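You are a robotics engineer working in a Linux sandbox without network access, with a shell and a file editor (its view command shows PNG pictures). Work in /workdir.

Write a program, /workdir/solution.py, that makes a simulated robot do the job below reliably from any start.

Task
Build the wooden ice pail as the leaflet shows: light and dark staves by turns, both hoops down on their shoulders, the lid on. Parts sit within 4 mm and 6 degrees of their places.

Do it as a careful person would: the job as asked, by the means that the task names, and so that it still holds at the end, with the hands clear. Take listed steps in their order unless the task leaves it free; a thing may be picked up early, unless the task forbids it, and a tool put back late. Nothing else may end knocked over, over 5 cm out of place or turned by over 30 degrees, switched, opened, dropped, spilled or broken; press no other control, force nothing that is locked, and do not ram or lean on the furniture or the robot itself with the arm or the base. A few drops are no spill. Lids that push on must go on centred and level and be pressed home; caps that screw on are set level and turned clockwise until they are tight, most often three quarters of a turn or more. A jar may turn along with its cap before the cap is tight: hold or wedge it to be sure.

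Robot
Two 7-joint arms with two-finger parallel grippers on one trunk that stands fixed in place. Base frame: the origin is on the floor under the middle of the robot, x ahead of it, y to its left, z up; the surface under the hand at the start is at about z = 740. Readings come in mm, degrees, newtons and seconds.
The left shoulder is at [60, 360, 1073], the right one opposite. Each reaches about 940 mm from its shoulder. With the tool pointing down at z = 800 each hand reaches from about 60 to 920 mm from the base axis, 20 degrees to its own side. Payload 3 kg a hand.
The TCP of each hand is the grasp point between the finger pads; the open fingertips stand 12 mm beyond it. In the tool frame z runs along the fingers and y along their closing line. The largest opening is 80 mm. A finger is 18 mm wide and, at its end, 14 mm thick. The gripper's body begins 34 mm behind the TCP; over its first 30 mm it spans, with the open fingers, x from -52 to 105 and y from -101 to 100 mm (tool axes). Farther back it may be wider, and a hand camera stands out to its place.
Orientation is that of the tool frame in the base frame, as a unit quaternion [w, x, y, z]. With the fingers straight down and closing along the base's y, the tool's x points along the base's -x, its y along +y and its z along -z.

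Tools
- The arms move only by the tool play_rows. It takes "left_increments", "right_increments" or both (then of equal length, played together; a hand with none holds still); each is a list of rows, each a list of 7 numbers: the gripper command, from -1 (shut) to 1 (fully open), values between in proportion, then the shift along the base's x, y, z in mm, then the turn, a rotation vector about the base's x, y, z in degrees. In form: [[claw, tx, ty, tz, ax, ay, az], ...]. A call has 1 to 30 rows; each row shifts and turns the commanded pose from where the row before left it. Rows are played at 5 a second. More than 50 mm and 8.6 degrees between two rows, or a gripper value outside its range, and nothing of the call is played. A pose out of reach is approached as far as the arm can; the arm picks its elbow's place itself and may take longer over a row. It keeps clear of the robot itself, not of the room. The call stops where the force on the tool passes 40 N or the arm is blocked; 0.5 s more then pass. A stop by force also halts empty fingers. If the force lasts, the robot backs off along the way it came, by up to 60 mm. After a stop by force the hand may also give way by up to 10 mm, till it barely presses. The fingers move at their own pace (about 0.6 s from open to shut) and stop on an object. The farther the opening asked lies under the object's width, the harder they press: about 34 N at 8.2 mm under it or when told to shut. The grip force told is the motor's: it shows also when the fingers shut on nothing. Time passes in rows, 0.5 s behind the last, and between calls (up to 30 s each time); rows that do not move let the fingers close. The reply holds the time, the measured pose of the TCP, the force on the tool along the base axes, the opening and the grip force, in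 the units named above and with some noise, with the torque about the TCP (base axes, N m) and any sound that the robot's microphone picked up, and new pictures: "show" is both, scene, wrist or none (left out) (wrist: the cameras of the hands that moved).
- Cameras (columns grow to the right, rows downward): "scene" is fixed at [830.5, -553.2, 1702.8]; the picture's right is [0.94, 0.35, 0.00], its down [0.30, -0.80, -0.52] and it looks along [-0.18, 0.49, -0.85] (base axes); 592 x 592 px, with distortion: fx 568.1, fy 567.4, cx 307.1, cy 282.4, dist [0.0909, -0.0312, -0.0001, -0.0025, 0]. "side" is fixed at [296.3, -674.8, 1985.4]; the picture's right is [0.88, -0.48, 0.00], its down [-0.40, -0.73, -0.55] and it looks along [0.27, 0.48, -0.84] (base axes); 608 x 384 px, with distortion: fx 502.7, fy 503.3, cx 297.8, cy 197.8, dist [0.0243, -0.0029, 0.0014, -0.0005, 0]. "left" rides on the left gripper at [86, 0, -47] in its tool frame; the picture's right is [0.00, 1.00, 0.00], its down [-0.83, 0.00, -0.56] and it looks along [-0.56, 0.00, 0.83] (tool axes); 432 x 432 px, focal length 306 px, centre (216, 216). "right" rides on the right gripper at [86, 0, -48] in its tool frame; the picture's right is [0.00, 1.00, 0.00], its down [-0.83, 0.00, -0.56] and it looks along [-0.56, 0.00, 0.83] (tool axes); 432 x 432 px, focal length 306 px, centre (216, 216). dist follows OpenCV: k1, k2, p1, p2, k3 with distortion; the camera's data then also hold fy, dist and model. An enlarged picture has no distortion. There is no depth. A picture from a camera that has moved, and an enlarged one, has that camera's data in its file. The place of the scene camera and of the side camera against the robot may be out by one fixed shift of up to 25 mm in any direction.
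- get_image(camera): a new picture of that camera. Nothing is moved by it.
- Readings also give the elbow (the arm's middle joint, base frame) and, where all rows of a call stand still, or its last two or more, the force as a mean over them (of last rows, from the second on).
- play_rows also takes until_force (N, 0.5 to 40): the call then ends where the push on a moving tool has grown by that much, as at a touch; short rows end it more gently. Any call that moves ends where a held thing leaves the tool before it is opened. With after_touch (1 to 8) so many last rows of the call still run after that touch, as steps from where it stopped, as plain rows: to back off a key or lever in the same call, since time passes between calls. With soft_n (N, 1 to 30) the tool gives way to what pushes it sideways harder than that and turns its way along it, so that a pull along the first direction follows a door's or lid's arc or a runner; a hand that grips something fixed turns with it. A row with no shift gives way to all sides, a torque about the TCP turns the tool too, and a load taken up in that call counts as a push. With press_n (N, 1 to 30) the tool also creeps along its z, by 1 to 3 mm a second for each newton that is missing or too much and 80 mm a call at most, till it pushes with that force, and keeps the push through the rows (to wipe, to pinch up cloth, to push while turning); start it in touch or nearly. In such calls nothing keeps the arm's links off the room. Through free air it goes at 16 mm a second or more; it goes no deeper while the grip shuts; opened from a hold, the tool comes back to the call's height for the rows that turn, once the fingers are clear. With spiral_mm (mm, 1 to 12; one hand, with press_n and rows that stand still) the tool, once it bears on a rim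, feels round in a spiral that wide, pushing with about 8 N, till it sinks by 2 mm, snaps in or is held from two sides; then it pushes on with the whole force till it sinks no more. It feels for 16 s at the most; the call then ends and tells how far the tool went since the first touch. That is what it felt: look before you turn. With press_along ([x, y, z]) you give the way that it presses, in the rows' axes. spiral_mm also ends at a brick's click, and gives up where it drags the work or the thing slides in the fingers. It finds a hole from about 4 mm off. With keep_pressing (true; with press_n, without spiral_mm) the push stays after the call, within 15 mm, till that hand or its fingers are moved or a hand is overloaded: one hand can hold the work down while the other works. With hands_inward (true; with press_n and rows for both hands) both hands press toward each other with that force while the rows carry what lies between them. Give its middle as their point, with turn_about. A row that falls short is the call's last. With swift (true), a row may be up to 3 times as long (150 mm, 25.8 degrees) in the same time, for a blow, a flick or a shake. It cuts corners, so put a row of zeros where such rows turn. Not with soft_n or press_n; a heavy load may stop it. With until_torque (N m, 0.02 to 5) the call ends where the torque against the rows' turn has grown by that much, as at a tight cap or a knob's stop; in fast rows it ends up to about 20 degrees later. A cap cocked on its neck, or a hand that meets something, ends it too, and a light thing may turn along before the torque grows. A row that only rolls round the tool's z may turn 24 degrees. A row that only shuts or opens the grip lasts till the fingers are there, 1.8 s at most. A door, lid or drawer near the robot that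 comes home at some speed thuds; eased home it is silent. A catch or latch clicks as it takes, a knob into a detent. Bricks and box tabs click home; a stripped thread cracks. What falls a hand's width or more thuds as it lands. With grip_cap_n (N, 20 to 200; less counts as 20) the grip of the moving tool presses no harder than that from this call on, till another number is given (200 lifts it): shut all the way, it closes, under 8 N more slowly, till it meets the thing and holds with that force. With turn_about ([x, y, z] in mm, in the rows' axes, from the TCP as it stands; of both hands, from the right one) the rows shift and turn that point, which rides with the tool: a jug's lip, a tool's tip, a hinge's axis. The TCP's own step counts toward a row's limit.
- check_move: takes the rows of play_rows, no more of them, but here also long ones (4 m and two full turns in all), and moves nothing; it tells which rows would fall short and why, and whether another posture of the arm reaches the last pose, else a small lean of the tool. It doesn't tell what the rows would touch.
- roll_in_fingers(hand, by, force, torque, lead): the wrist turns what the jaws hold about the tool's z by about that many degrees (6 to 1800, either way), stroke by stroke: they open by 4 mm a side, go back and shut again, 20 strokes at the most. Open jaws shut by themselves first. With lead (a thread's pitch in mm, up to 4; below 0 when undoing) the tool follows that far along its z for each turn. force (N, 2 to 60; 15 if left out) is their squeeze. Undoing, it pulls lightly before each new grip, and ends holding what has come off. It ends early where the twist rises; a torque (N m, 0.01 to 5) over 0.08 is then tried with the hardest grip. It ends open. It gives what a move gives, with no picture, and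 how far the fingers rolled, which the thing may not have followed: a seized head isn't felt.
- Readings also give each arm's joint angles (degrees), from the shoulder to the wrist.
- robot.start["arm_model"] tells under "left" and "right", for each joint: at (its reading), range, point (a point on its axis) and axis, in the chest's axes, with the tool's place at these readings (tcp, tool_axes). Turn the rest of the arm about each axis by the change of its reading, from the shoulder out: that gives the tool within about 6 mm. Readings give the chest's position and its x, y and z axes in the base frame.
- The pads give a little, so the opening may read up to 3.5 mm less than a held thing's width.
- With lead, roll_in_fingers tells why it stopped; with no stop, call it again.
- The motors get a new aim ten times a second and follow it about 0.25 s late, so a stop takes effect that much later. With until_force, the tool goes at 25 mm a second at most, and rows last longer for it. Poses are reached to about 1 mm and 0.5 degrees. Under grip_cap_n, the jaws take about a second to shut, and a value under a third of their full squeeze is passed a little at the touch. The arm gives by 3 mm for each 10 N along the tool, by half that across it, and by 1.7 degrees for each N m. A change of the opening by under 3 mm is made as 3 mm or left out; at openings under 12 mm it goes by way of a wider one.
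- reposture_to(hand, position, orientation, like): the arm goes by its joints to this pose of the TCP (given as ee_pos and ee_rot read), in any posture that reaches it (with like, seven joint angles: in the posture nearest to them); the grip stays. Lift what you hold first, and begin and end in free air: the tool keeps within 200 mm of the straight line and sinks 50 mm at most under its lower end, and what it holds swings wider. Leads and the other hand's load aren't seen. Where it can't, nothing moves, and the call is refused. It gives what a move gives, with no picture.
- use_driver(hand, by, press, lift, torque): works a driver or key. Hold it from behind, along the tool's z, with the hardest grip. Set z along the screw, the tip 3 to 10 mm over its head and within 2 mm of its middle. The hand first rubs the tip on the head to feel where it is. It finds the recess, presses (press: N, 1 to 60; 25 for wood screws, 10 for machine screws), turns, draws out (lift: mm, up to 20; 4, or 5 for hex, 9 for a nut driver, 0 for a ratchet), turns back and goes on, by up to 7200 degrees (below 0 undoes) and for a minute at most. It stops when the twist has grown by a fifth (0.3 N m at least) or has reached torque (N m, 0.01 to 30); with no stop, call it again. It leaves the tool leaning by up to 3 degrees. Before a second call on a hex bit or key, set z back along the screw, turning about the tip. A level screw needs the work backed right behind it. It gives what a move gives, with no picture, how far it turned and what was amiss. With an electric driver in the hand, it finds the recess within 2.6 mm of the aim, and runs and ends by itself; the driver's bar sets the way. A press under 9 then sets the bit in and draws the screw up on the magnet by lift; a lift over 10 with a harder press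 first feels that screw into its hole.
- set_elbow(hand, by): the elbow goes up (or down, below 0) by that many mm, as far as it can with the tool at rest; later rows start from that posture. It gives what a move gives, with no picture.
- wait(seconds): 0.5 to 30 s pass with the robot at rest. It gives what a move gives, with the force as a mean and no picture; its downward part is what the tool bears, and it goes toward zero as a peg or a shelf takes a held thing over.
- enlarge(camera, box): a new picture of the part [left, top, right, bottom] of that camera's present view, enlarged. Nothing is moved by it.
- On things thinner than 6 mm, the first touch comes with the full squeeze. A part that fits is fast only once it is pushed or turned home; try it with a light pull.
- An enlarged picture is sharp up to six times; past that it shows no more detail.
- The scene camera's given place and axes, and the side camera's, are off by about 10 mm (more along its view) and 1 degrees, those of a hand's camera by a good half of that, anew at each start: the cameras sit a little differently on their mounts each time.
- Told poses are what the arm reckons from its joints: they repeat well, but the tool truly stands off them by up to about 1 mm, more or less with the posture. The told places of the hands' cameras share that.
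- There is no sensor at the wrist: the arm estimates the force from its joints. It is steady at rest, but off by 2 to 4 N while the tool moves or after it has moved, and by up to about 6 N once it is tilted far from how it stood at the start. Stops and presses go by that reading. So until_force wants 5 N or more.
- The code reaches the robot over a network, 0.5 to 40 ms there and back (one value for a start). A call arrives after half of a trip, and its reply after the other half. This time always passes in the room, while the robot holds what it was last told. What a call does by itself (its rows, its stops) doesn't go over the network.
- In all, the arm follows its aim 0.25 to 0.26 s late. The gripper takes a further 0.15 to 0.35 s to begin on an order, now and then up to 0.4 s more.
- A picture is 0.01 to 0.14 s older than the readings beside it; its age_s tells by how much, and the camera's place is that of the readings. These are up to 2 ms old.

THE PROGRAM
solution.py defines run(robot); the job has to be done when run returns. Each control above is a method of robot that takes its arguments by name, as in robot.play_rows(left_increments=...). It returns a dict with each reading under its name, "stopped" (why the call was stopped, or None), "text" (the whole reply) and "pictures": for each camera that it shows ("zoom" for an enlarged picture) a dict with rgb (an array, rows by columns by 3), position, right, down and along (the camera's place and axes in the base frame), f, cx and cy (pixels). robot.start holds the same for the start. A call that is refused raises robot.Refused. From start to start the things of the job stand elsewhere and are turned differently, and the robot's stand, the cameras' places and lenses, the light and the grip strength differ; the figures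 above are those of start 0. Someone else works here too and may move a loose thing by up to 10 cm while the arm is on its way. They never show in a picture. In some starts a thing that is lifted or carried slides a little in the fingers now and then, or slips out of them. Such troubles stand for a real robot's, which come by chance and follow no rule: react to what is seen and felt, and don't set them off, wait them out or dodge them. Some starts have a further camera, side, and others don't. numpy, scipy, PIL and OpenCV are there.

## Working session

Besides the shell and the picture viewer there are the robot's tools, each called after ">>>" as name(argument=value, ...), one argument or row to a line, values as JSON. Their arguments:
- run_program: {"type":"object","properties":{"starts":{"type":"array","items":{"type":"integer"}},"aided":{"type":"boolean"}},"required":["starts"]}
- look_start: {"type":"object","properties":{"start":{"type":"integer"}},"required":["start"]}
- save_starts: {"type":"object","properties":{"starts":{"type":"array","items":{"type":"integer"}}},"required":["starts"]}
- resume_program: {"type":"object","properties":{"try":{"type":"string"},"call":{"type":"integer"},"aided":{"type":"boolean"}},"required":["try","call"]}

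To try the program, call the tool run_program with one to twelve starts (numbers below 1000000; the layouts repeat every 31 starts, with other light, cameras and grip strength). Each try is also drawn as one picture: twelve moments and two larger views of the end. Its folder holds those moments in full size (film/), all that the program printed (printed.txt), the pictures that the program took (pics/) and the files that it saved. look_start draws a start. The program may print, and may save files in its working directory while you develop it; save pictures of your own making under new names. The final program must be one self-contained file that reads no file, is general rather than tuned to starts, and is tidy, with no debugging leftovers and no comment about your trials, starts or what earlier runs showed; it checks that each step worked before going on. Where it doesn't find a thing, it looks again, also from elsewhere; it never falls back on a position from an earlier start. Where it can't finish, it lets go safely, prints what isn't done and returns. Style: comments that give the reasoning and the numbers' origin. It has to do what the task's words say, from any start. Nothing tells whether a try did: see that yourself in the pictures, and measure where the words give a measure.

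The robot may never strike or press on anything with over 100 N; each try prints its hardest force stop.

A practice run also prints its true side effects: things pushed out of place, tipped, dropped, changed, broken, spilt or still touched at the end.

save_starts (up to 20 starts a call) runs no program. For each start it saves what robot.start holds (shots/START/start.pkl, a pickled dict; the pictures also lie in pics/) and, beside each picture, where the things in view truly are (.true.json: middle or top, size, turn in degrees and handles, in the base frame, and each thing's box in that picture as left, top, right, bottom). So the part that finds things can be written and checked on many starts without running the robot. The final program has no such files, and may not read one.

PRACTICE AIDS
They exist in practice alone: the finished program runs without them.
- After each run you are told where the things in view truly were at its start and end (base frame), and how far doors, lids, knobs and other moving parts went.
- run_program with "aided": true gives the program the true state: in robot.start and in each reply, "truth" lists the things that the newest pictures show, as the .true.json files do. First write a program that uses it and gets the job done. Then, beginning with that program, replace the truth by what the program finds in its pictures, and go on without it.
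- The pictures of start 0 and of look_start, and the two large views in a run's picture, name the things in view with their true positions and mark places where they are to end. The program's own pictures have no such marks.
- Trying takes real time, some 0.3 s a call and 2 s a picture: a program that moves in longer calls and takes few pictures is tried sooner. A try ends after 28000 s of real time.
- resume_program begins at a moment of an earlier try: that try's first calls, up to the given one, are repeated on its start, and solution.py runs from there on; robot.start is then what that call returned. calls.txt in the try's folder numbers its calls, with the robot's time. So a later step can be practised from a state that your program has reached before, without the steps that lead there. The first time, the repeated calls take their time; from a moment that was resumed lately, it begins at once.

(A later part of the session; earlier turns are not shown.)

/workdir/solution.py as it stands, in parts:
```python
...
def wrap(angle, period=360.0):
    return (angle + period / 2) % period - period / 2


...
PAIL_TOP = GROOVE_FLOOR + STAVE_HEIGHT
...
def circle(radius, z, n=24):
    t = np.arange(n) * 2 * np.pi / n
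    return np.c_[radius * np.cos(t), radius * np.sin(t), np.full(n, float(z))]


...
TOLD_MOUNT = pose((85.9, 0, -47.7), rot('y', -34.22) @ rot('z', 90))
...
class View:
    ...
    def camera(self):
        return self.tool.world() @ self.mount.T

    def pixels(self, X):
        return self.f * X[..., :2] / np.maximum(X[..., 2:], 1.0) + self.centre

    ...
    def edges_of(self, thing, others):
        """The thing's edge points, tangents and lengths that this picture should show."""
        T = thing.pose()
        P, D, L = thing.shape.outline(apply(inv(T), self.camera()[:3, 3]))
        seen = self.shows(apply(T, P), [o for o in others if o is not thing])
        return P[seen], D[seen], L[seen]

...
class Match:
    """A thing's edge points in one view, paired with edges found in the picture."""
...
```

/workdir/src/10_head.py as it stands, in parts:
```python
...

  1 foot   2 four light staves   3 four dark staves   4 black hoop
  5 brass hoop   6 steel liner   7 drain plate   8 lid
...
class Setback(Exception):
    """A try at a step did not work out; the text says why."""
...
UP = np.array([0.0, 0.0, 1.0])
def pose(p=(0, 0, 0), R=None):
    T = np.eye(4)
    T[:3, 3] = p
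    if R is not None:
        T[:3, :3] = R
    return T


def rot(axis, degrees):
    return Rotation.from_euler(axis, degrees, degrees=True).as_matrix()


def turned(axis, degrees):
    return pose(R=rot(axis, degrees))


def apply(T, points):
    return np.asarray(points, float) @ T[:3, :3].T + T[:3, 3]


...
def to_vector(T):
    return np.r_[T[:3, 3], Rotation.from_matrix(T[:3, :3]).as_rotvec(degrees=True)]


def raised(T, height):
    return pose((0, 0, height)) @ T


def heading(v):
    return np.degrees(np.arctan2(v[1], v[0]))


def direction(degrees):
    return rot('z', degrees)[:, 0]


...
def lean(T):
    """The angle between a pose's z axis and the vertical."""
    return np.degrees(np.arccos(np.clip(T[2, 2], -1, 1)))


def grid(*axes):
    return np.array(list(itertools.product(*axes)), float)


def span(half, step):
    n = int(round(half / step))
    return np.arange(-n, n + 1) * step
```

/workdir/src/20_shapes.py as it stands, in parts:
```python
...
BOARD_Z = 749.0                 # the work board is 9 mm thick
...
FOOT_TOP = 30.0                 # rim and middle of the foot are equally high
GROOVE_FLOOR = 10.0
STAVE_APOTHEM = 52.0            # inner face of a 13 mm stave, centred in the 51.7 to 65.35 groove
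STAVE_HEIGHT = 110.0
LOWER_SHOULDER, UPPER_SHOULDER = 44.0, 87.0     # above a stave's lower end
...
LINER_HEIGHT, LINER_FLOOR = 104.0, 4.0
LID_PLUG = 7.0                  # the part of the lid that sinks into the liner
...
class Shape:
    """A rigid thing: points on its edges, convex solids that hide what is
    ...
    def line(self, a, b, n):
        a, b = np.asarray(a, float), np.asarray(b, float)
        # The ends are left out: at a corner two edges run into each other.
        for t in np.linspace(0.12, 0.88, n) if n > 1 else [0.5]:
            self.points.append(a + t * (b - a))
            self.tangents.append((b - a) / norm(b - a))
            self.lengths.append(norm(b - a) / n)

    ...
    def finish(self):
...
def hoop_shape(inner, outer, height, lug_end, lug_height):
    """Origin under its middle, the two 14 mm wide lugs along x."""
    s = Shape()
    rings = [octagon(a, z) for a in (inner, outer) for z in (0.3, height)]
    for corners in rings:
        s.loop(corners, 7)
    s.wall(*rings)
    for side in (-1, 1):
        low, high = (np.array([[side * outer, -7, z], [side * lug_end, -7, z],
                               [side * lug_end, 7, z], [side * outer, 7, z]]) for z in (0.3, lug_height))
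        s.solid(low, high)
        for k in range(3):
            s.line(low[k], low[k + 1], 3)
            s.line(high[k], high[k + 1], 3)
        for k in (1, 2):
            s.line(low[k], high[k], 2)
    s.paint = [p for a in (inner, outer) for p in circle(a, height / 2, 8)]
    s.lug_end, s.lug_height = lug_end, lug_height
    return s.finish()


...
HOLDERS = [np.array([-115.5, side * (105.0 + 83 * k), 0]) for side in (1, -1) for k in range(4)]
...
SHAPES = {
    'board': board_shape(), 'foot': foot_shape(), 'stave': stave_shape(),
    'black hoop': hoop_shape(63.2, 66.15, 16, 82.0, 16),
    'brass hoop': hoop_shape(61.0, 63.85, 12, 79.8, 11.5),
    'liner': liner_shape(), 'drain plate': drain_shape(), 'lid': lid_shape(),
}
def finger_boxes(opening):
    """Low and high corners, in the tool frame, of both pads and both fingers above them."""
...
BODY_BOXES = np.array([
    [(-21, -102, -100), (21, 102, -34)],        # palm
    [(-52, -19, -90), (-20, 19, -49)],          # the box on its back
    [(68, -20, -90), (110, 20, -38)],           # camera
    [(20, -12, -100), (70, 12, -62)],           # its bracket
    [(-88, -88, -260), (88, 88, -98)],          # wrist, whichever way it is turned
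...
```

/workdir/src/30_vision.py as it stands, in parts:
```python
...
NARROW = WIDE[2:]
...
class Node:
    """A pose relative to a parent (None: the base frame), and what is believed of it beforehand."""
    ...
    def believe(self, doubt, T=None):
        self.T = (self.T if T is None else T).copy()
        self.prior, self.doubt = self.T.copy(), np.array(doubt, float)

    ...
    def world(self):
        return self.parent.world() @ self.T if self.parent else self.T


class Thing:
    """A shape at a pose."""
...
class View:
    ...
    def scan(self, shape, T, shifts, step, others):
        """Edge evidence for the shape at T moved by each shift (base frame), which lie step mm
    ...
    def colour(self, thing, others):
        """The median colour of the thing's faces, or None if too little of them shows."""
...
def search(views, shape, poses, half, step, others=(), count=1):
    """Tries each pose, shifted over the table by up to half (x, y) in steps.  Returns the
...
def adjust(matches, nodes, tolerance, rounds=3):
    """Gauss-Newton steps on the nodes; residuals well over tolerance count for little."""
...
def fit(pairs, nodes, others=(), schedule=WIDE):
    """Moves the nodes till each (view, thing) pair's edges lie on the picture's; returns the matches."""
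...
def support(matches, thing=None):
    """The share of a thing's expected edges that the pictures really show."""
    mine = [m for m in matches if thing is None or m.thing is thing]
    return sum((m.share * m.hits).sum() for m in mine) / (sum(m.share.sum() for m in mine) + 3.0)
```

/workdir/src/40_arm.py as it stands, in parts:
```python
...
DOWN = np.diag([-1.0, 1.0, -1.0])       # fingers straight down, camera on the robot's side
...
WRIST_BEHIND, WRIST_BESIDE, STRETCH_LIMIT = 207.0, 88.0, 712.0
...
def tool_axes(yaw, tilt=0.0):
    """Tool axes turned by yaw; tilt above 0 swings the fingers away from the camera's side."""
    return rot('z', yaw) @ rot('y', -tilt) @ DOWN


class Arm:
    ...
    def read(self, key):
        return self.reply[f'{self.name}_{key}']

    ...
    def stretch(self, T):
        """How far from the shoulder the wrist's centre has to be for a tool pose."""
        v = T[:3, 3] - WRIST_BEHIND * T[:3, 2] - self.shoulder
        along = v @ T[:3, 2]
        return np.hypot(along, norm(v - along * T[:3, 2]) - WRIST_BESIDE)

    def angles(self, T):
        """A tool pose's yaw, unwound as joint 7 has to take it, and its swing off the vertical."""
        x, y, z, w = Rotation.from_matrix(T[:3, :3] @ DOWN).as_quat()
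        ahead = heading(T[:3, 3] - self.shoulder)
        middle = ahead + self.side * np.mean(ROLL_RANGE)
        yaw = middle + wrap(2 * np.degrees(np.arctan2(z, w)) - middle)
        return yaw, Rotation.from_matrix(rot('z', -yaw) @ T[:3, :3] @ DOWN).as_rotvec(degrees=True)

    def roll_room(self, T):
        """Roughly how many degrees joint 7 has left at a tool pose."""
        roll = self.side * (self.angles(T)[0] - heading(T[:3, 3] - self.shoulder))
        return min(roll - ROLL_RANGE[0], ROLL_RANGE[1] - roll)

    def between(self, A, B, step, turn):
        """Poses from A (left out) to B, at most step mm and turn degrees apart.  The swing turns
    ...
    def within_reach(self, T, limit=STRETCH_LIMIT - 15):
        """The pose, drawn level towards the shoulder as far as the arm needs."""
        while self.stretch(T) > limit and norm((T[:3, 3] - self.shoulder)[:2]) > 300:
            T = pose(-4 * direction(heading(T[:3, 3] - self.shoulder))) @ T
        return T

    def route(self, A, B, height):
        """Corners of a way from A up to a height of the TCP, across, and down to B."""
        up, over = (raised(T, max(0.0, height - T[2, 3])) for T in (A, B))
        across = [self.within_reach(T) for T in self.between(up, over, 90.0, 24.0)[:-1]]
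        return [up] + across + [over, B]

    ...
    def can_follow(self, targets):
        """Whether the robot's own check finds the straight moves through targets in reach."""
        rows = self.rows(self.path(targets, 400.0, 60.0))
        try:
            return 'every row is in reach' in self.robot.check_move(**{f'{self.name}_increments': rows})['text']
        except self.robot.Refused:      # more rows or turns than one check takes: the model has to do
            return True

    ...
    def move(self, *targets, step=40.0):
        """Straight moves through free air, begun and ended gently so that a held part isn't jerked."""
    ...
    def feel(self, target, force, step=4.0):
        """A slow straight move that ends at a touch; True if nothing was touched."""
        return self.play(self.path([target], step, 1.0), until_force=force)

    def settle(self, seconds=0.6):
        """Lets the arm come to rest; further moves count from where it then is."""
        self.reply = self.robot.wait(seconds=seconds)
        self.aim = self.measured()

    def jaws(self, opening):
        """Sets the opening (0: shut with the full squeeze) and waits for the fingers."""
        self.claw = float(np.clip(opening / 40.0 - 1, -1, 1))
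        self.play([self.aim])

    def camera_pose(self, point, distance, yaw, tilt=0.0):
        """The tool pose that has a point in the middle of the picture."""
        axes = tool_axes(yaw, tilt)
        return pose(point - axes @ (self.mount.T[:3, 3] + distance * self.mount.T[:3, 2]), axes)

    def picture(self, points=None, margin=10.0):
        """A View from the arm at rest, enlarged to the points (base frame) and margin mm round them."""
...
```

```bash
cd /workdir; cat > src/50_parts.py <<'EOF'
# ------------------------------------------------------------------- parts

# What is believed of a pose before a fit (shifts, then turns, in the part's own axes).
STANDING = (20, 20, 0.3, 0.1, 0.1, 15)          # flat on the board
LOOSE = (20, 20, 5, 3, 3, 15)                   # at rest somewhere, perhaps over the board's edge
GRIPPED = (2, 2, 2, 1.5, 1.5, 1.5)
SEATED = (0.4, 0.4, 0.3, 0.4, 0.4, 0.6)
# True fits have 85 % and more of their edges in the pictures, look-alikes up to 72 %.
SURE = 0.77


class Part(Thing):
    def __init__(self, name, kind, T):
        super().__init__(name, SHAPES[kind], Node(T, LOOSE))
        self.kind, self.seat = kind, None       # seat: its place on the foot, once it is there

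    def put(self, T, doubt, parent=None):
        """Gives the part a pose relative to a parent node."""
        self.node.parent = parent
        self.node.believe(doubt, T)


def fingertip(tilt):
    """How far the corners of a tilted pad's end lie below and ahead of the TCP."""
    c, s = np.cos(np.radians(tilt)), np.sin(np.radians(abs(tilt)))
    return 12 * c + 9 * s, 9 * c + 12 * s


def grips(kind):
    """The ways to take a part: (tool pose in the part's frame, how much less it is liked)."""
    shape, found = SHAPES[kind], []
    if kind == 'stave':
        # By the faces of the thin top step, just clear of the shoulder.  A tilt
        # about the closing line keeps the pads flat and gains reach.
        for yaw, tilt in grid((90, -90), span(30, 7.5)):
            at = (4.05, 0, UPPER_SHOULDER + 2 + fingertip(tilt)[0])
            found.append((pose(at, tool_axes(yaw, tilt)), 0.25 * abs(tilt)))
    elif kind.endswith('hoop'):
        # By a lug, camera outside.  A tilt keeps the palm off the staves, but puts less pad on the lug.
        for yaw, tilt in grid((0, 180), (0, 7, 12, 17, 23, 30)):
            below, ahead = fingertip(tilt)
            at = -(shape.outer + 1.2 + ahead) * direction(yaw) + (below + 1.0) * UP
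            found.append((pose(at, tool_axes(yaw, tilt)), 1.0 * tilt))
    elif kind == 'liner':
        # By its wall; seated, the rim is only 14 mm higher than the staves.
        for side, flip, tilt in grid(np.arange(0, 360, 30), (90, -90), span(24, 12)):
            at = 48.5 * direction(side) + (LINER_HEIGHT - 12 + fingertip(tilt)[0]) * UP
            found.append((pose(at, tool_axes(side + flip, tilt)), 0.6 * abs(tilt)))
    else:
        for yaw, tilt in grid(np.arange(0, 360, 20), (0, 10, 20, -10, -20, -30, -40)):
            height = 81.0 if kind == 'drain plate' else max(37.0, 20.5 + fingertip(tilt)[0])
            found.append((pose(height * UP, tool_axes(yaw, tilt)), 0.4 * abs(tilt)))
    return found


# Width between the pads, and the openings to come down with and to let go with.
JAWS = {'stave': (8.1, 30, 17), 'black hoop': (14, 30, 24), 'brass hoop': (14, 30, 24),
        'liner': (4, 26, 14), 'drain plate': (16, 40, 26), 'lid': (26, 50, 40)}


def seats(kind, turns):
    """A part's places on the foot, one for each turn about the pail's axis."""
    at = {'stave': (STAVE_APOTHEM, 0, GROOVE_FLOOR),
          'black hoop': (0, 0, GROOVE_FLOOR + LOWER_SHOULDER),
          'brass hoop': (0, 0, GROOVE_FLOOR + UPPER_SHOULDER),
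          'liner': (0, 0, FOOT_TOP), 'drain plate': (0, 0, FOOT_TOP + LINER_FLOOR),
          'lid': (0, 0, FOOT_TOP + LINER_HEIGHT - LID_PLUG)}[kind]
    return [turned('z', turn) @ pose(at) for turn in turns]


def is_round(kind):
    return kind in ('liner', 'drain plate', 'lid')


def misfit(kind, A, B):
    """How far two poses of a part lie apart: mm at its middle, and degrees."""
    middle = SHAPES[kind].middle
    D = inv(A) @ B
    return norm(apply(D, middle) - middle), lean(D) if is_round(kind) else norm(to_vector(D)[3:])


def box_gap(boxes, points):
    """The least distance between boxes and points."""
    if not len(points):
        return np.inf
    outside = np.maximum(boxes[:, None, 0] - points, points - boxes[:, None, 1])
    return norm(np.maximum(outside, 0), axis=2).min()


EOF
sed -i 's/s.lug_end, s.lug_height = lug_end, lug_height/s.outer = outer/' src/20_shapes.py
cat > src/60_bench.py <<'EOF'
# ------------------------------------------------------ seeing the work place

class Bench:
    """Both arms, and what is known of the things in front of them."""

    def __init__(self, robot):
        self.arms = [Arm(robot, 'left'), Arm(robot, 'right')]
        self.board, self.foot, self.parts = None, None, []

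    def things(self):
        return [t for t in [self.board, self.foot] + self.parts if t]

    def pail(self):
        return [self.foot] + [p for p in self.parts if p.seat is not None]

    def cloud(self, things):
        return np.vstack([apply(t.pose(), t.shape.cloud) for t in things] + [np.zeros((0, 3))])

    # ---- moving about

    def safe_height(self, arm, T):
        """The TCP's height at which the hand and its load pass over everything."""
        held = [p for p in self.parts if any(a.held is p for a in self.arms)]
        # Before the survey, nothing is taller than a stave.
        top = max(BOARD_Z + STAVE_HEIGHT, *self.cloud([t for t in self.things() if t not in held])[:, 2], 0)
        own = np.vstack([grid(*zip(*box)) for box in np.vstack([finger_boxes(80), BODY_BOXES])])
        if arm.held:
            own = np.vstack([own, apply(arm.held.node.T, arm.held.shape.cloud)])
        return top + 14 - (own @ T[2, :3]).min()

    def travel(self, arm, T):
        """Takes a hand to a pose over the tops of all things."""
        for other in self.arms:
            if other is not arm:
                self.park(other)
        if norm(T[:2, 3] - arm.aim[:2, 3]) < 6 and norm(to_vector(inv(T) @ arm.aim)[3:]) < 3:
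            arm.move(T)
        else:
            arm.move(*arm.route(arm.aim, T, max(self.safe_height(arm, arm.aim), self.safe_height(arm, T))))

    def park(self, arm):
        """Draws a hand back to where the other one never goes."""
        T = pose((430, -290 * arm.side, 1090), DOWN)
        if norm(T[:3, 3] - arm.aim[:3, 3]) > 20:
            arm.move(*arm.route(arm.aim, T, self.safe_height(arm, arm.aim)))

    def view_from(self, arm, point, distance, yaw, tilt, points=None, margin=10.0):
        """A picture of a point; yaw counts from the arm's own heading."""
        T = arm.camera_pose(point, distance, heading(point - arm.shoulder) + yaw, tilt)
        self.travel(arm, arm.within_reach(raised(T, max(0.0, self.safe_height(arm, T) - T[2, 3]))))
        return arm.picture(points, margin)

    def overview(self, aside=0.0):
        """Two pictures from each hand, which together show the board and the table round it."""
        views = []
        for arm in self.arms:
            for x, y, z, tilt in ((560, 230, 1080, 0), (724, 250, 1056, -20)):
                self.travel(arm, arm.within_reach(pose((x, (aside - y) * arm.side, z), tool_axes(0, tilt))))
                views.append(arm.picture())
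        return views

    # ---- finding things

    def try_poses(self, views, thing, poses, doubt):
        """Fits a thing from each pose, and leaves it at the fit that the pictures support best."""
        others = [t for t in self.things() if t is not thing]
        best = (0.0, thing.pose())
        for T in poses:
            thing.put(T, doubt)
            best = max(best, (support(fit([(v, thing) for v in views], [thing.node], others)), thing.pose()),
                       key=lambda entry: entry[0])
        thing.put(best[1], doubt)
        return best[0]

    def calibrate(self):
        """Finds how the cameras really sit on the hands, from views of the foot from all round.
        The board's height is known, and that fixes what turning the hand can't."""
        foot, views, matches = self.foot, [], []
        for arm in self.arms:
            for distance, yaw, tilt in ((270, -65, 10), (330, 0, 0), (290, 0, 22), (270, 65, 10)):
                views.append(self.view_from(arm, foot.middle(), distance, yaw, tilt, self.cloud([foot]), 25))
        for view in views:
            # Each picture is first fitted by itself, since its camera may be 10 mm off.
            T = search([view], foot.shape, [foot.pose() @ turned('z', a) for a in span(8, 4)], (27, 27), 3)[0]
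            alone = Thing('foot', foot.shape, Node(T, (10, 10, 10, 1, 1, 5)))
            found = fit([(view, alone)], [alone.node])
            if support(found) > SURE:
                found[0].thing = foot
                matches += found
        views = [m.view for m in matches]
        if any(sum(v.mount is arm.mount for v in views) < 3 for arm in self.arms):
            return False
        foot.node.believe(STANDING)
        nodes = [foot.node] + [arm.mount for arm in self.arms] + [v.tool for v in views]
        adjust(matches, nodes, 100, 5)
        fit([(v, foot) for v in views], nodes, schedule=NARROW)
        # Had the foot been moved between the pictures, the fit would have to shift the hands.
        if max(norm(v.tool.T[:3, 3] - v.told[:3, 3]) for v in views) < 1.2:
            return True
        for arm in self.arms:
            arm.mount.T = arm.mount.prior.copy()
        return False

    def find_foot(self, views):
        foot = Part('foot', 'foot', np.eye(4))
        poses = [pose((760, 0, BOARD_Z), rot('z', a)) for a in np.arange(0, 45, 7.5)]
        scores = []
        for T in search(views, foot.shape, poses, (190, 255), 8, count=4):
            # The cameras aren't calibrated yet, so each picture gets a fit of its own.
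            each = [Thing('foot', foot.shape, Node(T, (10, 10, 10, 1, 1, 5))) for _ in views]
            scores.append((support(fit(list(zip(views, each)), [t.node for t in each])), T))
        score, T = max(scores, key=lambda entry: entry[0])
        foot.put(T, STANDING)
        return foot if score > SURE else None

    def find_board(self, views):
        board = Part('board', 'board', np.eye(4))
        poses = [pose((760, 0, BOARD_Z), rot('z', a)) for a in span(7, 1)]
        poses = search(views, board.shape, poses, (128, 190), 6, count=3)
        return board if self.try_poses(views, board, poses, STANDING) > 0.65 else None

    def find(self, part, views, centre, half):
        """Searches an area of the table for a part at rest; True if it is surely found."""
        others = [t for t in self.things() if t is not part]
        turns = {'stave': np.arange(0, 360, 12)}.get(part.kind, [0] if is_round(part.kind) else np.arange(0, 45, 7.5))
        poses = [pose((*centre[:2], BOARD_Z), rot('z', a)) for a in turns]
        poses = search(views, part.shape, poses, half, 6, count=12)
        # No part stands where another one does.
        poses = [T for T in poses if all(norm((apply(T, part.shape.middle) - t.middle())[:2]) > 25
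                                         for t in others if t is not self.board)][:4]
        if part.kind.endswith('hoop'):          # the search goes by the octagon; the lugs tell the rest
            poses = [T @ turned('z', a) for T in poses for a in (0, 45, 90, 135)]
        before = part.pose()
        if self.try_poses(views, part, poses, LOOSE) > SURE:
            return True
        part.put(before, LOOSE)
        return False

    def find_staves(self, views):
        """The staves start in the board's holders; the four that look brightest are the light ones."""
        staves = [Part('stave', 'stave', self.board.pose() @ pose(h + (6.5, 0, 0), rot('z', 180))) for h in HOLDERS]
        self.parts += staves
        for stave in staves:
            if self.try_poses(views, stave, [stave.pose()], STANDING) < SURE:
                if not self.find(stave, views, stave.middle(), (130, 130)):
                    return False
        shades = []
        for stave in staves:
            # Each picture is exposed by itself, so a stave is compared with the board in the same one.
            pairs = [(v.colour(stave, self.things()), v.colour(self.board, self.things())) for v in views]
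            shades.append(np.mean([a[1] / b[1] for a, b in pairs if a is not None and b is not None]))
        for rank, k in enumerate(np.argsort(shades)):
            staves[k].name = 'dark stave' if rank < 4 else 'light stave'
        return True

    def find_rest(self, views):
        for kind in ('liner', 'lid', 'drain plate', 'brass hoop', 'black hoop'):
            part = Part(kind, kind, np.eye(4))
            if not self.find(part, views, self.board.pose()[:3, 3], (255, 520)):
                return False
            self.parts.append(part)
        return True

    def survey(self):
        """Finds everything, looking again from other places if something is missed."""
        calibrated = False
        for aside in (0, 70, -50, 120):
            self.board, self.parts = None, []
            views = self.overview(aside)
            self.foot = self.find_foot(views)
            calibrated = calibrated or (self.foot and self.calibrate())
            if self.foot and calibrated:
                self.board = self.find_board(views)
                if self.board and self.find_staves(views) and self.find_rest(views):
                    return
        raise Setback('the parts were not all found')

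    # ---- looking closely

    def look_at(self, arm, part):
        """Measures a part at rest from where the hand is; False if it isn't there."""
        view = arm.picture(self.cloud([part]), 15)
        expected = part.pose()
        if self.try_poses([view], part, [expected], LOOSE) < SURE + 0.05:
            turns = [0] if is_round(part.kind) else span(12, 3)
            poses = search([view], part.shape, [expected @ turned('z', a) for a in turns], (16, 16), 2, count=2)
            if self.try_poses([view], part, poses + [expected], LOOSE) < SURE:
                part.put(expected, LOOSE)
                return False
        T = part.pose()
        if abs(T[2, 3] - BOARD_Z) < 2.5 and lean(T) < 1.5:      # flat on the board, which fixes its height
            self.try_poses([view], part, [pose((*T[:2, 3], BOARD_Z), rot('z', heading(T[:3, 0])))], STANDING)
        return True

    def see_held(self, arm, view):
        """Measures how the held part sits in the fingers; False if it can't be made out."""
        part, node = arm.held, arm.held.node
        others = [t for t in self.things() if t is not part]
        before = node.T.copy()

        def fit_from(T):
            node.believe(GRIPPED, T)
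            return support(fit([(view, part)], [node], others)), node.T.copy()

        fits = [fit_from(before)]
        if fits[0][0] < SURE + 0.08:
            # Between flat pads a part can slide along them and turn about the closing line.
            tool = view.tool.world()
            shifts = grid(span(9, 1.5), [0], span(12, 1.5)) @ tool[:3, :3].T
            tries = []
            for turn in span(30, 1.5):
                T = tool @ turned('y', turn) @ before
                sums, lengths = view.scan(part.shape, T, shifts, 1.5, others)
                scores = (sums + np.zeros(len(shifts))) / (lengths + 250.0)
                tries.append((scores.max(), inv(tool) @ pose(shifts[scores.argmax()]) @ T))
            fits += [fit_from(T) for _, T in sorted(tries, key=lambda entry: -entry[0])[:3]]
        score, T = max(fits, key=lambda entry: entry[0])
        node.believe(GRIPPED, T if score > SURE - 0.1 else before)
        return score > SURE - 0.1

    def see_pail(self, view):
        """Measures where the pail stands; False if it can't be made out."""
        pail, node = self.pail(), self.foot.node
        before = node.T.copy()

        def fit_from(T):
            node.believe(STANDING, pose((*T[:2, 3], BOARD_Z), rot('z', heading(T[:3, 0]))))
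            for part in pail[1:]:
                part.put(part.seat, SEATED, node)
            return support(fit([(view, p) for p in pail], [p.node for p in pail], self.things())), node.T.copy()

        fits = [fit_from(before)]
        if fits[0][0] < SURE + 0.05:
            whole = joined(pail)
            poses = [before @ turned('z', a) for a in span(15, 3)]
            fits += [fit_from(T) for T in search([view], whole, poses, (24, 24), 2, count=3)]
        score, T = max(fits, key=lambda entry: entry[0])
        if T is not fits[-1][1] or score < SURE - 0.1:
            fit_from(T)
        if score < SURE - 0.1:
            node.believe(STANDING, before)
        return score > SURE - 0.1


EOF
python - <<'EOF'
s=open('/workdir/src/50_parts.py').read()
s=s.replace('''def box_gap(''','''def joined(parts):
    """One shape out of several parts, in the first one's frame."""
    s = Shape()
    for part in parts:
        T, shape = inv(parts[0].pose()) @ part.pose(), part.shape
        s.points += list(apply(T, shape.points))
        s.tangents += list(shape.tangents @ T[:3, :3].T)
        s.lengths += list(shape.lengths)
        s.cloud += list(apply(T, shape.cloud))
        s.solids += [planes @ inv(T) for planes in shape.solids]
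    return s.finish()


def box_gap(''')
open('/workdir/src/50_parts.py','w').write(s)
EOF
```

```text
(no output)
```

```bash
cd /workdir; python - <<'EOF'
s=open('src/40_arm.py').read()
s=s.replace('''        """How far from the shoulder the wrist's centre has to be for a tool pose."""
        v = T[:3, 3] - WRIST_BEHIND * T[:3, 2] - self.shoulder
        along = v @ T[:3, 2]
        return np.hypot(along, norm(v - along * T[:3, 2]) - WRIST_BESIDE)
''','''        """How far from the shoulder the wrist's centre has to be for a tool pose (or many)."""
        z = T[..., :3, 2]
        v = T[..., :3, 3] - WRIST_BEHIND * z - self.shoulder
        return np.hypot((v * z).sum(-1), norm(np.cross(v, z), axis=-1) - WRIST_BESIDE)
''')
open('src/40_arm.py','w').write(s)
EOF
cat > src/70_job.py <<'EOF'
# ---------------------------------------------------------------- the job

LOOK_HEIGHT = 75.0      # from this far above a grip, the part is in the middle of the picture


def approach(kind):
    """Offsets from a part's seat (in its own axes) where it is lined up on its way down."""
    if kind == 'stave':
        # 6 mm further out, its bevelled sides clear the neighbours by 2.3 mm.
        return [(6, 0, STAVE_HEIGHT + 10), (6, 0, 24), (0, 0, 24)]
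    if kind == 'black hoop':        # above the staves, then above the upper shoulder, which it has to pass
        return [(0, 0, STAVE_HEIGHT - LOWER_SHOULDER + 6), (0, 0, UPPER_SHOULDER - LOWER_SHOULDER + 4)]
    return [(0, 0, 6 + {'brass hoop': STAVE_HEIGHT - UPPER_SHOULDER, 'liner': PAIL_TOP - FOOT_TOP,
                        'drain plate': LINER_HEIGHT - LINER_FLOOR, 'lid': LID_PLUG}[kind])]


class Job(Bench):
    # ---- choosing how to do it

    def gap(self, T, opening, part, part_pose, rises=(0, 12, 28, 50, 80)):
        """The hand's least clearance on its way straight down to T, where it grips the part."""
        fingers = finger_boxes(opening)
        others = self.cloud([t for t in self.things() if t is not part])
        others = others[norm(others[:, :2] - T[:2, 3], axis=1) < 260]
        gaps = [box_gap(BODY_BOXES, apply(inv(T) @ part_pose, part.shape.cloud))]
        gaps += [box_gap(np.vstack([fingers, BODY_BOXES]), apply(inv(raised(T, rise)), others)) for rise in rises]
        body = apply(inv(self.board.pose()) @ T, np.vstack([grid(*zip(*box)) for box in BODY_BOXES]))
        # The leaflet leans back at about 45 degrees from 200 mm behind the board's middle.
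        return min(*gaps, body[:, 2].min(), 0.7 * (body[:, 2] - body[:, 0] + 200).min())

    def strain(self, arm, T, height):
        """How near its limits the arm is at T and straight above it; infinite if beyond them."""
        stretch = max(arm.stretch(T), arm.stretch(raised(T, height - T[2, 3])))
        room = arm.roll_room(T)
        if stretch > STRETCH_LIMIT + 6 or room < 0:
            return np.inf
        return 0.6 * max(0.0, stretch - 680) + 0.5 * max(0.0, 40 - room)

    def plan(self, part, places):
        """The arm, grip and place that leave the most reach and room."""
        _, coming, leaving = JAWS[part.kind]
        rest, foot = part.pose(), self.foot.pose()
        top = self.cloud(self.things())[:, 2].max() + 14
        options = []
        for arm, (grip, dislike) in itertools.product(self.arms, grips(part.kind)):
            pick, height = rest @ grip, top + grip[2, 3]
            cost = dislike + self.strain(arm, pick, height)
            for place in places if cost < np.inf else []:
                put = foot @ place @ grip
                twist = abs(arm.angles(put)[0] - arm.angles(pick)[0])
                options.append((cost + self.strain(arm, put, height) + 0.02 * twist, arm, grip, place, height))
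        best, gaps = (np.inf, None), {}
        for cost, arm, grip, place, height in sorted(options, key=lambda option: option[0]):
            if cost >= best[0]:
                break
            pick, put = rest @ grip, foot @ place @ grip
            if id(grip) not in gaps:
                gaps[id(grip)] = self.gap(pick, coming, part, rest)
            gap = gaps[id(grip)] if gaps[id(grip)] < 1 else min(gaps[id(grip)], self.gap(put, leaving, part, foot @ place))
            cost += 2.0 * max(0.0, 6 - gap)
            if gap >= 1 and cost < best[0]:
                if arm.can_follow(arm.route(arm.aim, pick, height) + arm.route(pick, put, height)):
                    best = (cost, (arm, grip, place))
        return best

    def work_place(self, arm):
        """Where the foot should stand for every slot to be in reach, and can be slid to."""
        foot = self.foot.pose()
        tools = np.array([[seat @ grip for grip, dislike in grips('stave') if dislike < 6]
                          for seat in seats('stave', np.arange(8) * 45)])
        others = self.cloud([t for t in self.things() if t not in self.pail() and t is not arm.held])
        options = []
        for x, y, turn in grid(np.arange(-160, 1, 8), span(48, 8), span(25, 5)):
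            T = pose((x, y, 0)) @ foot @ turned('z', turn)
            at = np.array([T @ tools, raised(T, STAVE_HEIGHT) @ tools])
            # Light slots have even numbers, and each colour is served by the arm on its side.
            worst = max(self.arm_for(name).stretch(at[:, k::2]).max(0).min(1).max()
                        for k, name in enumerate(('light stave', 'dark stave')))
            options.append((max(worst, 688.0) + 0.04 * np.hypot(x, y) + 0.08 * abs(turn), T))
        for _, T in sorted(options, key=lambda option: option[0]):
            way = arm.between(foot @ pose(R=DOWN), T @ pose(R=DOWN), 15.0, 90.0)
            # The foot's corners reach out 75 mm.
            if all(norm(others[:, :2] - W[:2, 3], axis=1).min() > 83 for W in way):
                tool = T @ inv(foot) @ arm.aim
                if self.gap(tool, 20, arm.held, tool @ arm.held.node.T) > 3 and arm.can_follow([tool]):
                    return T
        return foot

    def arm_for(self, name):
        places = [p.middle() for p in self.parts if p.name == name]
        return min(self.arms, key=lambda arm: norm(np.mean(places, axis=0) - arm.shoulder))

    # ---- handling one part

    def holds(self, arm):
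        """Whether the opening fits the held part; the pads give by up to 3.5 mm."""
        width = JAWS[arm.held.kind][0]
        return max(width - 3.8, 1.0) < arm.width() < width + 2.5

    def take(self, part, places):
        """Grips a part and lifts it; returns the arm and the place that it is meant for."""
        for _ in range(4):
            planned = part.pose()
            _, chosen = self.plan(part, places)
            if not chosen:
                raise Setback(f'no way to bring the {part.name} to its place')
            arm, grip, place = chosen
            self.travel(arm, raised(planned @ grip, LOOK_HEIGHT))
            arm.jaws(JAWS[part.kind][1])
            # Someone may have moved it meanwhile, so it is measured again twice on the way down.
            for rise in (30.0, 0.0):
                if not self.look_at(arm, part):
                    raise Setback(f'the {part.name} is not where it was')
                self.keep_turn(part, planned)
                if max(misfit(part.kind, planned, part.pose())) > 6:
                    break
                if not arm.feel(raised(part.pose() @ grip, rise), 10):
                    raise Setback(f'the hand met something on its way down to the {part.name}')
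            else:
                break
        else:
            raise Setback(f'the {part.name} keeps moving')
        arm.settle()
        arm.jaws(0)
        arm.held = part
        part.put(inv(arm.aim) @ part.pose(), GRIPPED, Node(arm.aim))
        if not self.holds(arm):
            raise Setback(f'the fingers missed the {part.name}')
        if not arm.feel(raised(arm.aim, 18), 15, 3.0):
            raise Setback(f'the {part.name} did not come up: {arm.stopped}')
        arm.move(raised(arm.aim, self.safe_height(arm, arm.aim) - arm.aim[2, 3]), step=25.0)
        if not self.see_held(arm, arm.picture(apply(arm.aim @ part.node.T, part.shape.cloud), 15)):
            raise Setback(f'the {part.name} is not seen in the fingers')
        return arm, place

    def keep_turn(self, part, T):
        """A round part's turn about its axis can't be seen; it is kept as in T."""
        if is_round(part.kind):
            D = inv(part.pose()) @ T
            part.node.believe(part.node.doubt, part.node.T @ turned('z', heading(D[:3, 0])))

    def tool_for(self, arm, place, offset=(0, 0, 0)):
        """The tool pose that puts the held part at an offset from its place."""
        return self.foot.pose() @ place @ pose(offset) @ inv(arm.held.node.T)

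    def compare(self, arm, place, offset=(0, 0, 0)):
        """Sees the held part and the pail in one picture; returns the move of the tool that is
        still wanted, and how far the part is off (mm, degrees)."""
        part = arm.held
        if not self.holds(arm):
            raise Setback(f'the {part.name} has slipped out')
        view = arm.picture(np.vstack([apply(arm.aim @ part.node.T, part.shape.cloud), self.cloud(self.pail())]), 6)
        before = part.pose()
        if not self.see_held(arm, view):
            raise Setback(f'the {part.name} is not seen in the fingers')
        self.keep_turn(part, before)
        if not self.see_pail(view):
            raise Setback('the pail is not where it was')
        wanted = self.foot.pose() @ place @ pose(offset)
        return wanted @ inv(part.pose()) @ arm.aim, misfit(part.kind, wanted, part.pose())

    def line_up(self, arm, place, offset):
        for _ in range(4):
            tool, (off, angle) = self.compare(arm, place, offset)
            if off < 0.3 and angle < 0.3:
                return
            if not arm.feel(tool, 8, 2.0):
                return

    def lower(self, arm, place):
        """Brings the held part down into its place; True if it is seen there."""
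        kind = arm.held.kind
        for offset in approach(kind):
            if not arm.feel(self.tool_for(arm, place, offset), 8):
                return False
            self.line_up(arm, place, offset)
        # Slowly past the mouth and onto the seat, where a touch is to be expected.
        height = approach(kind)[-1][2]
        for stop, step in ((height - 10, 1.5), (3.0, 4.0), (-0.7, 1.5)):
            if stop < height and not arm.feel(self.tool_for(arm, place, (0, 0, stop)), 8, step):
                break
            height = min(height, stop)
        off, angle = self.compare(arm, place)[1]
        return off < 1.5 and angle < 2.0

    def slide_pail(self, arm, place):
        """Draws the foot into easy reach by the stave that stands in its groove."""
        target = self.work_place(arm)
        for _ in range(3):
            if max(misfit('foot', target, self.foot.pose())) < 4:
                break
            tool = target @ place @ pose((0, 0, 1)) @ inv(arm.held.node.T)
            arm.feel(tool, 15, 3.0)
            arm.settle()
            self.foot.put(arm.aim @ arm.held.node.T @ inv(place), STANDING)
            self.compare(arm, place)
        self.line_up(arm, place, (0, 0, 1))
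        arm.feel(self.tool_for(arm, place, (0, 0, -0.7)), 8, 1.5)

    def let_go(self, arm):
        part = arm.held
        arm.settle()
        part.put(arm.aim @ part.node.T, LOOSE)
        arm.held = None
        arm.jaws(JAWS[part.kind][2])
        arm.feel(raised(arm.aim, 30), 10)

    def add(self, part, places):
        """Puts one part on the pail; returns its place."""
        arm, place = self.take(part, places)
        first = approach(part.kind)[0]
        self.travel(arm, self.tool_for(arm, place, first))
        for _ in range(3):
            if self.lower(arm, place):
                break
            arm.settle()
            arm.feel(raised(arm.aim, self.tool_for(arm, place, first)[2, 3] - arm.aim[2, 3]), 15)
        else:
            raise Setback(f'the {part.name} does not go in')
        if len(self.pail()) == 1:
            self.slide_pail(arm, place)
        self.let_go(arm)
        part.seat = place
        part.put(place, SEATED, self.foot.node)
        return place

    # ---- the leaflet's steps

    def build(self):
        self.survey()
        # The foot looks the same every 45 degrees; its slot 0 is taken to lie about 20 degrees left of ahead.
        T = self.foot.pose()
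        self.foot.put(T @ turned('z', wrap(heading(T[:3, 0]) - 20, 45) + 20 - heading(T[:3, 0])), STANDING)
        for name, first in (('light stave', 0), ('dark stave', 45)):
            free = seats('stave', first + 90 * np.arange(4))
            while free:
                stave = min((p for p in self.parts if p.name == name and p.seat is None),
                            key=lambda p: norm(p.middle() - self.foot.middle()))
                place = self.add(stave, free)
                free = [seat for seat in free if seat is not place]
        named = {p.name: p for p in self.parts}
        place = self.add(named['black hoop'], seats('black hoop', (0, 90, 180, 270)))
        lugs = heading(place[:3, 0])
        self.add(named['brass hoop'], seats('brass hoop', (lugs, lugs + 180)))
        for name in ('liner', 'drain plate', 'lid'):
            self.add(named[name], seats(name, np.arange(0, 360, 30)))
        for arm in self.arms:
            self.park(arm)


def run(robot):
    job = Job(robot)
    try:
        job.build()
    except Setback as setback:
        print('Not finished:', setback)
EOF
cat > dev/hooks.py <<'EOF'


# ======== DEV HOOKS ========
import pickle, time as _time, traceback, os, functools
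np.set_printoptions(precision=2, suppress=True, linewidth=170)
_T0 = _time.time(); _LOG = open('log.txt', 'w'); _N = [0]; _J = [None]; _DEPTH = [0]
def note(*a):
    r = _J[0].arms[0].robot
    print(f'[{r.n:4d} t{r.t:6.1f}]' + ' ' * _DEPTH[0], *a, file=_LOG, flush=True)
class Rec:
    def __init__(s, r): s.r = r; s.start = r.start; s.Refused = r.Refused; s.n = 0; s.t = 0; s.truth = None; s.pics = []
    def __getattr__(s, n):
        f = getattr(s.r, n)
        def g(**k):
            s.n += 1
            o = f(**k)
            s.t = o.get('time', s.t) or s.t
            if o.get('truth'): s.truth = o['truth']
            if n in ('get_image', 'enlarge'): s.pics.append((s.n, list(o['pictures'].values())[0]))
            if o.get('stopped'):
                h = 'left' if 'left_increments' in k else 'right'
                note('STOP', o['stopped'], o.get(h + '_contact_force'), o.get(h + '_ee_pos'), 'w', o.get(h + '_grip_width'), [l for l in o['text'].split('\n') if 'sound' in l or 'heard' in l])
            elif n == 'check_move' and 'every row' not in o['text']: note('check', o['text'][:200].replace('\n', ' '))
            elif 'text' in o and n == 'play_rows':
                ex = [l for l in o['text'].split('\n') if any(w in l for w in ('sound', 'heard', 'short'))]
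                if ex: note('TEXT', ex)
            return o
        return g
def _overlay(view, things, others, tag):
    k = 1.5
    im = cv2.resize(view.rgb, None, fx=k, fy=k, interpolation=cv2.INTER_CUBIC)
    for t in things:
        e = view.edges_of(t, others)
        if len(e[0]) < 3: continue
        m = Match(view, t, e, 2, 1)
        u = view.pixels(apply(inv(view.camera()) @ t.pose(), e[0]))
        for p, h in zip(u, m.hits):
            cv2.circle(im, tuple(int(round(v * 16)) for v in (p + 0.5) * k - 0.5), 14, (0, 255, 0) if h else (255, 0, 0), -1, cv2.LINE_AA, 4)
    cv2.imwrite(f'o{_J[0].arms[0].robot.n:04d}_{tag}.jpg', im[::-1, ::-1, ::-1], [cv2.IMWRITE_JPEG_QUALITY, 85])
def _v(T): return to_vector(T)
def _wrap(cls, name, after=None, before=None):
    if not hasattr(cls, name): return
    f = getattr(cls, name)
    @functools.wraps(f)
    def g(self, *a, **k):
        if before: before(self, *a, **k)
        _DEPTH[0] += 1
        try: r = f(self, *a, **k)
        except Setback as e:
            if not getattr(e, 'noted', 0): note('SETBACK in', name, e); e.noted = 1
            raise
        finally: _DEPTH[0] -= 1
        if after: after(self, r, *a, **k)
        return r
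    setattr(cls, name, g)
_last = {}
_pic = Arm.picture
def _picture(self, *a, **k):
    _last['view'] = _pic(self, *a, **k); return _last['view']
Arm.picture = _picture
_sup = support
def support(*a, **k):
    r = _sup(*a, **k); _last.setdefault('sup', []).append(round(float(r), 2)); return r
def _sups():
    s = _last.pop('sup', []); return s if len(s) < 9 else s[:4] + ['..'] + s[-4:]
def _after_compare(s, r, arm, place, offset=(0, 0, 0)):
    p = arm.held
    note('cmp', offset, 'err', _v(inv(s.foot.pose() @ place @ pose(offset)) @ p.pose()), 'inhand', _v(p.node.T @ inv(_last['grip0'])), 'foot', _v(s.foot.pose())[[0, 1, 5]], _sups(), 'F', arm.read('contact_force'))
    _overlay(_last['view'], [p] + s.pail(), s.things(), 'cmp')
def _after_look(s, r, arm, part):
    note('look', part.name, r, _v(part.pose()), _sups())
    _overlay(_last['view'], [part], s.things(), 'look')
def _after_take(s, r, part, places):
    note('took', part.name, 'w', r[0].width(), 'f', r[0].read('finger_force'), 'inhand', _v(part.node.T @ inv(_last['grip0'])), _sups(), 'F', r[0].read('contact_force'))
    _overlay(_last['view'], [part], s.things(), 'took')
def _after_plan(s, r, part, places):
    if not r[1]: note('plan none'); return
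    arm, grip, place = r[1][:3]; _last['grip0'] = inv(grip)
    pick, put = part.pose() @ grip, s.foot.pose() @ place @ grip
    note('plan', part.name, arm.name, 'cost %.1f' % r[0], 'slot %.0f' % heading(place[:3, 0]), 'yaw %.0f>%.0f' % (arm.angles(pick)[0], arm.angles(put)[0]), 'tilt %.0f' % -arm.angles(put)[1][1], 'stretch %.0f %.0f' % (arm.stretch(pick), arm.stretch(put)))
def _after_survey(s, r):
    for t in s.things(): note(t.name, _v(t.pose()))
    note(_sups())
def _checkpoint(s, part, places):
    robots = [a.robot for a in s.arms]; replies = [a.reply for a in s.arms]
    for a in s.arms: a.robot = a.reply = None
    state = {'mounts': [a.mount.T for a in s.arms], 'claws': [a.claw for a in s.arms], 'things': [(t.name, t.kind, t.node.T, t.seat) for t in s.things()]}
    for a, r, q in zip(s.arms, robots, replies): a.robot, a.reply = r, q
    pickle.dump(state, open(f'state{robots[0].n:04d}.pkl', 'wb'))
    note('=== add', part.name)
_wrap(Job, 'compare', _after_compare); _wrap(Job, 'look_at', _after_look); _wrap(Job, 'take', _after_take); _wrap(Job, 'plan', _after_plan)
_wrap(Job, 'survey', _after_survey); _wrap(Job, 'add', None, _checkpoint)
_wrap(Job, 'calibrate', lambda s, r: note('calib', r, [_v(inv(TOLD_MOUNT) @ a.mount.T) for a in s.arms], _v(s.foot.pose()), _sups()))
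_wrap(Job, 'find_foot', lambda s, r, v: note('foot', r and _v(r.pose()), _sups()))
_wrap(Job, 'find_board', lambda s, r, v: note('board', r and _v(r.pose()), _sups()))
_wrap(Job, 'find_staves', lambda s, r, v: note('staves', r, _sups()))
_wrap(Job, 'find', lambda s, r, p, *a, **k: note('find', p.name, r, _v(p.pose()), sorted(_last.pop('sup', []))[::-1][:6]))
_wrap(Job, 'lower', lambda s, r, *a: note('lower', r))
_wrap(Job, 'work_place', lambda s, r, *a: note('work place', _v(r), 'from', _v(s.foot.pose())))
_init = Job.__init__
def _job_init(self, robot):
    _J[0] = self; _init(self, robot)
Job.__init__ = _job_init
_run = run
def run(robot):
    r = Rec(robot)
    try: _run(r)
    except Exception: traceback.print_exc(); note(traceback.format_exc())
    finally:
        pickle.dump(r.pics, open('pics.pkl', 'wb'))
        print('calls', r.n, 'pics', len(r.pics), 'robot time', r.t, 'real %.0f' % (_time.time() - _T0), 'cpu %.0f' % _time.process_time())
EOF
cat > mk.sh <<'EOF'
#!/bin/bash
cd /workdir
if [ "$1" = final ]; then cat src/[0-9]*.py > solution.py; else cat src/[0-9]*.py dev/hooks.py $@ > solution.py; fi
python -m pyflakes solution.py 2>/dev/null; python -c "import solution" ; rm -f log.txt
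EOF
chmod +x mk.sh; ./mk.sh
```

```text
(no output)
```

```bash
cd /workdir; ls -la src dev/hooks.py solution.py; wc -l src/*.py solution.py; python -c "import ast;ast.parse(open('solution.py').read())" && echo ok
```

```text
-rw-r--r-- 1 agent agent  6085 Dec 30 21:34 dev/hooks.py
-rw-r--r-- 1 agent agent 70025 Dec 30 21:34 solution.py

src:
total 84
drwxr-xr-x 2 agent agent  4096 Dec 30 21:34 .
drwxr-xr-x 9 agent agent  4096 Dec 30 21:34 ..
-rw-r--r-- 1 agent agent  2191 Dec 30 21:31 10_head.py
-rw-r--r-- 1 agent agent 11350 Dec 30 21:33 20_shapes.py
-rw-r--r-- 1 agent agent 12809 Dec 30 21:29 30_vision.py
-rw-r--r-- 1 agent agent  8137 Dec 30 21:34 40_arm.py
-rw-r--r-- 1 agent agent  4514 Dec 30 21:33 50_parts.py
-rw-r--r-- 1 agent agent 12227 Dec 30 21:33 60_bench.py
-rw-r--r-- 1 agent agent 12712 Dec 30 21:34 70_job.py
    90 src/10_head.py
   267 src/20_shapes.py
   263 src/30_vision.py
   161 src/40_arm.py
   102 src/50_parts.py
   244 src/60_bench.py
   256 src/70_job.py
  1494 solution.py
  2877 total
ok
```

>>> run_program(
  starts=[0],
)

```text
start 0: the program ran to its end; ended at 207 s after 189 calls; force stops 0; side effects: none; picture: runs/008_start0/film.png
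truly, at the start (base frame, mm): pail foot middle [770.0, -28.0, 764.0], turned -90.0 degrees; light stave middle [625.0, 77.0, 804.0], turned -90.0 degrees; dark stave middle [624.0, -133.0, 804.0], turned -90.0 degrees; light stave middle [625.0, 160.0, 804.0], turned -90.0 degrees; dark stave middle [624.0, -216.0, 804.0], turned -90.0 degrees; light stave middle [625.0, 243.0, 804.0], turned -90.0 degrees; dark stave middle [624.0, -299.0, 804.0], turned -90.0 degrees; light stave middle [625.0, 326.0, 804.0], turned -90.0 degrees; dark stave middle [624.0, -382.0, 804.0], turned -90.0 degrees; black hoop middle [794.0, 369.0, 757.0], turned 37.0 degrees; brass hoop middle [754.0, -393.0, 755.0], turned 165.0 degrees; steel liner middle [779.0, 141.0, 801.0], turned 82.0 degrees; drain plate middle [718.0, -193.0, 793.0], turned -90.0 degrees; pail lid middle [836.0, -210.0, 770.0], turned -177.0 degrees; door lever middle [389.0, 622.0, 1021.0], turned to -0.0 degrees (shut 0.0, open 40.0); grey work board middle [740.0, -28.0, 750.0], turned -90.0 degrees
truly, at the end (base frame, mm): pail foot middle [732.0, -21.0, 764.0], turned -80.0 degrees; light stave middle [674.0, -32.0, 814.0], turned -80.0 degrees; dark stave middle [624.0, -133.0, 804.0], turned -90.0 degrees; light stave middle [721.0, 36.0, 814.0], turned -170.0 degrees; dark stave middle [624.0, -216.0, 804.0], turned -90.0 degrees; light stave middle [625.0, 243.0, 804.0], turned -90.0 degrees; dark stave middle [624.0, -299.0, 804.0], turned -90.0 degrees; light stave middle [625.0, 326.0, 804.0], turned -90.0 degrees; dark stave middle [624.0, -382.0, 804.0], turned -90.0 degrees; black hoop middle [794.0, 369.0, 757.0], turned 37.0 degrees; brass hoop middle [754.0, -393.0, 755.0], turned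 165.0 degrees; steel liner middle [779.0, 141.0, 801.0], turned 82.0 degrees; drain plate middle [718.0, -193.0, 793.0], turned -90.0 degrees; pail lid middle [836.0, -210.0, 770.0], turned -177.0 degrees; grey work board middle [740.0, -28.0, 750.0], turned -90.0 degrees; door lever middle [389.0, 622.0, 1021.0], turned to -0.0 degrees (shut 0.0, open 40.0)
truly, parts that move: door lever turns from 0 (shut) to 40 (open) degrees: -0 at the start, -0 to -0 on the way, -0 at the end
Not finished: no way to bring the light stave to its place
calls 189 pics 48 robot time 206.2 real 196 cpu 19
```

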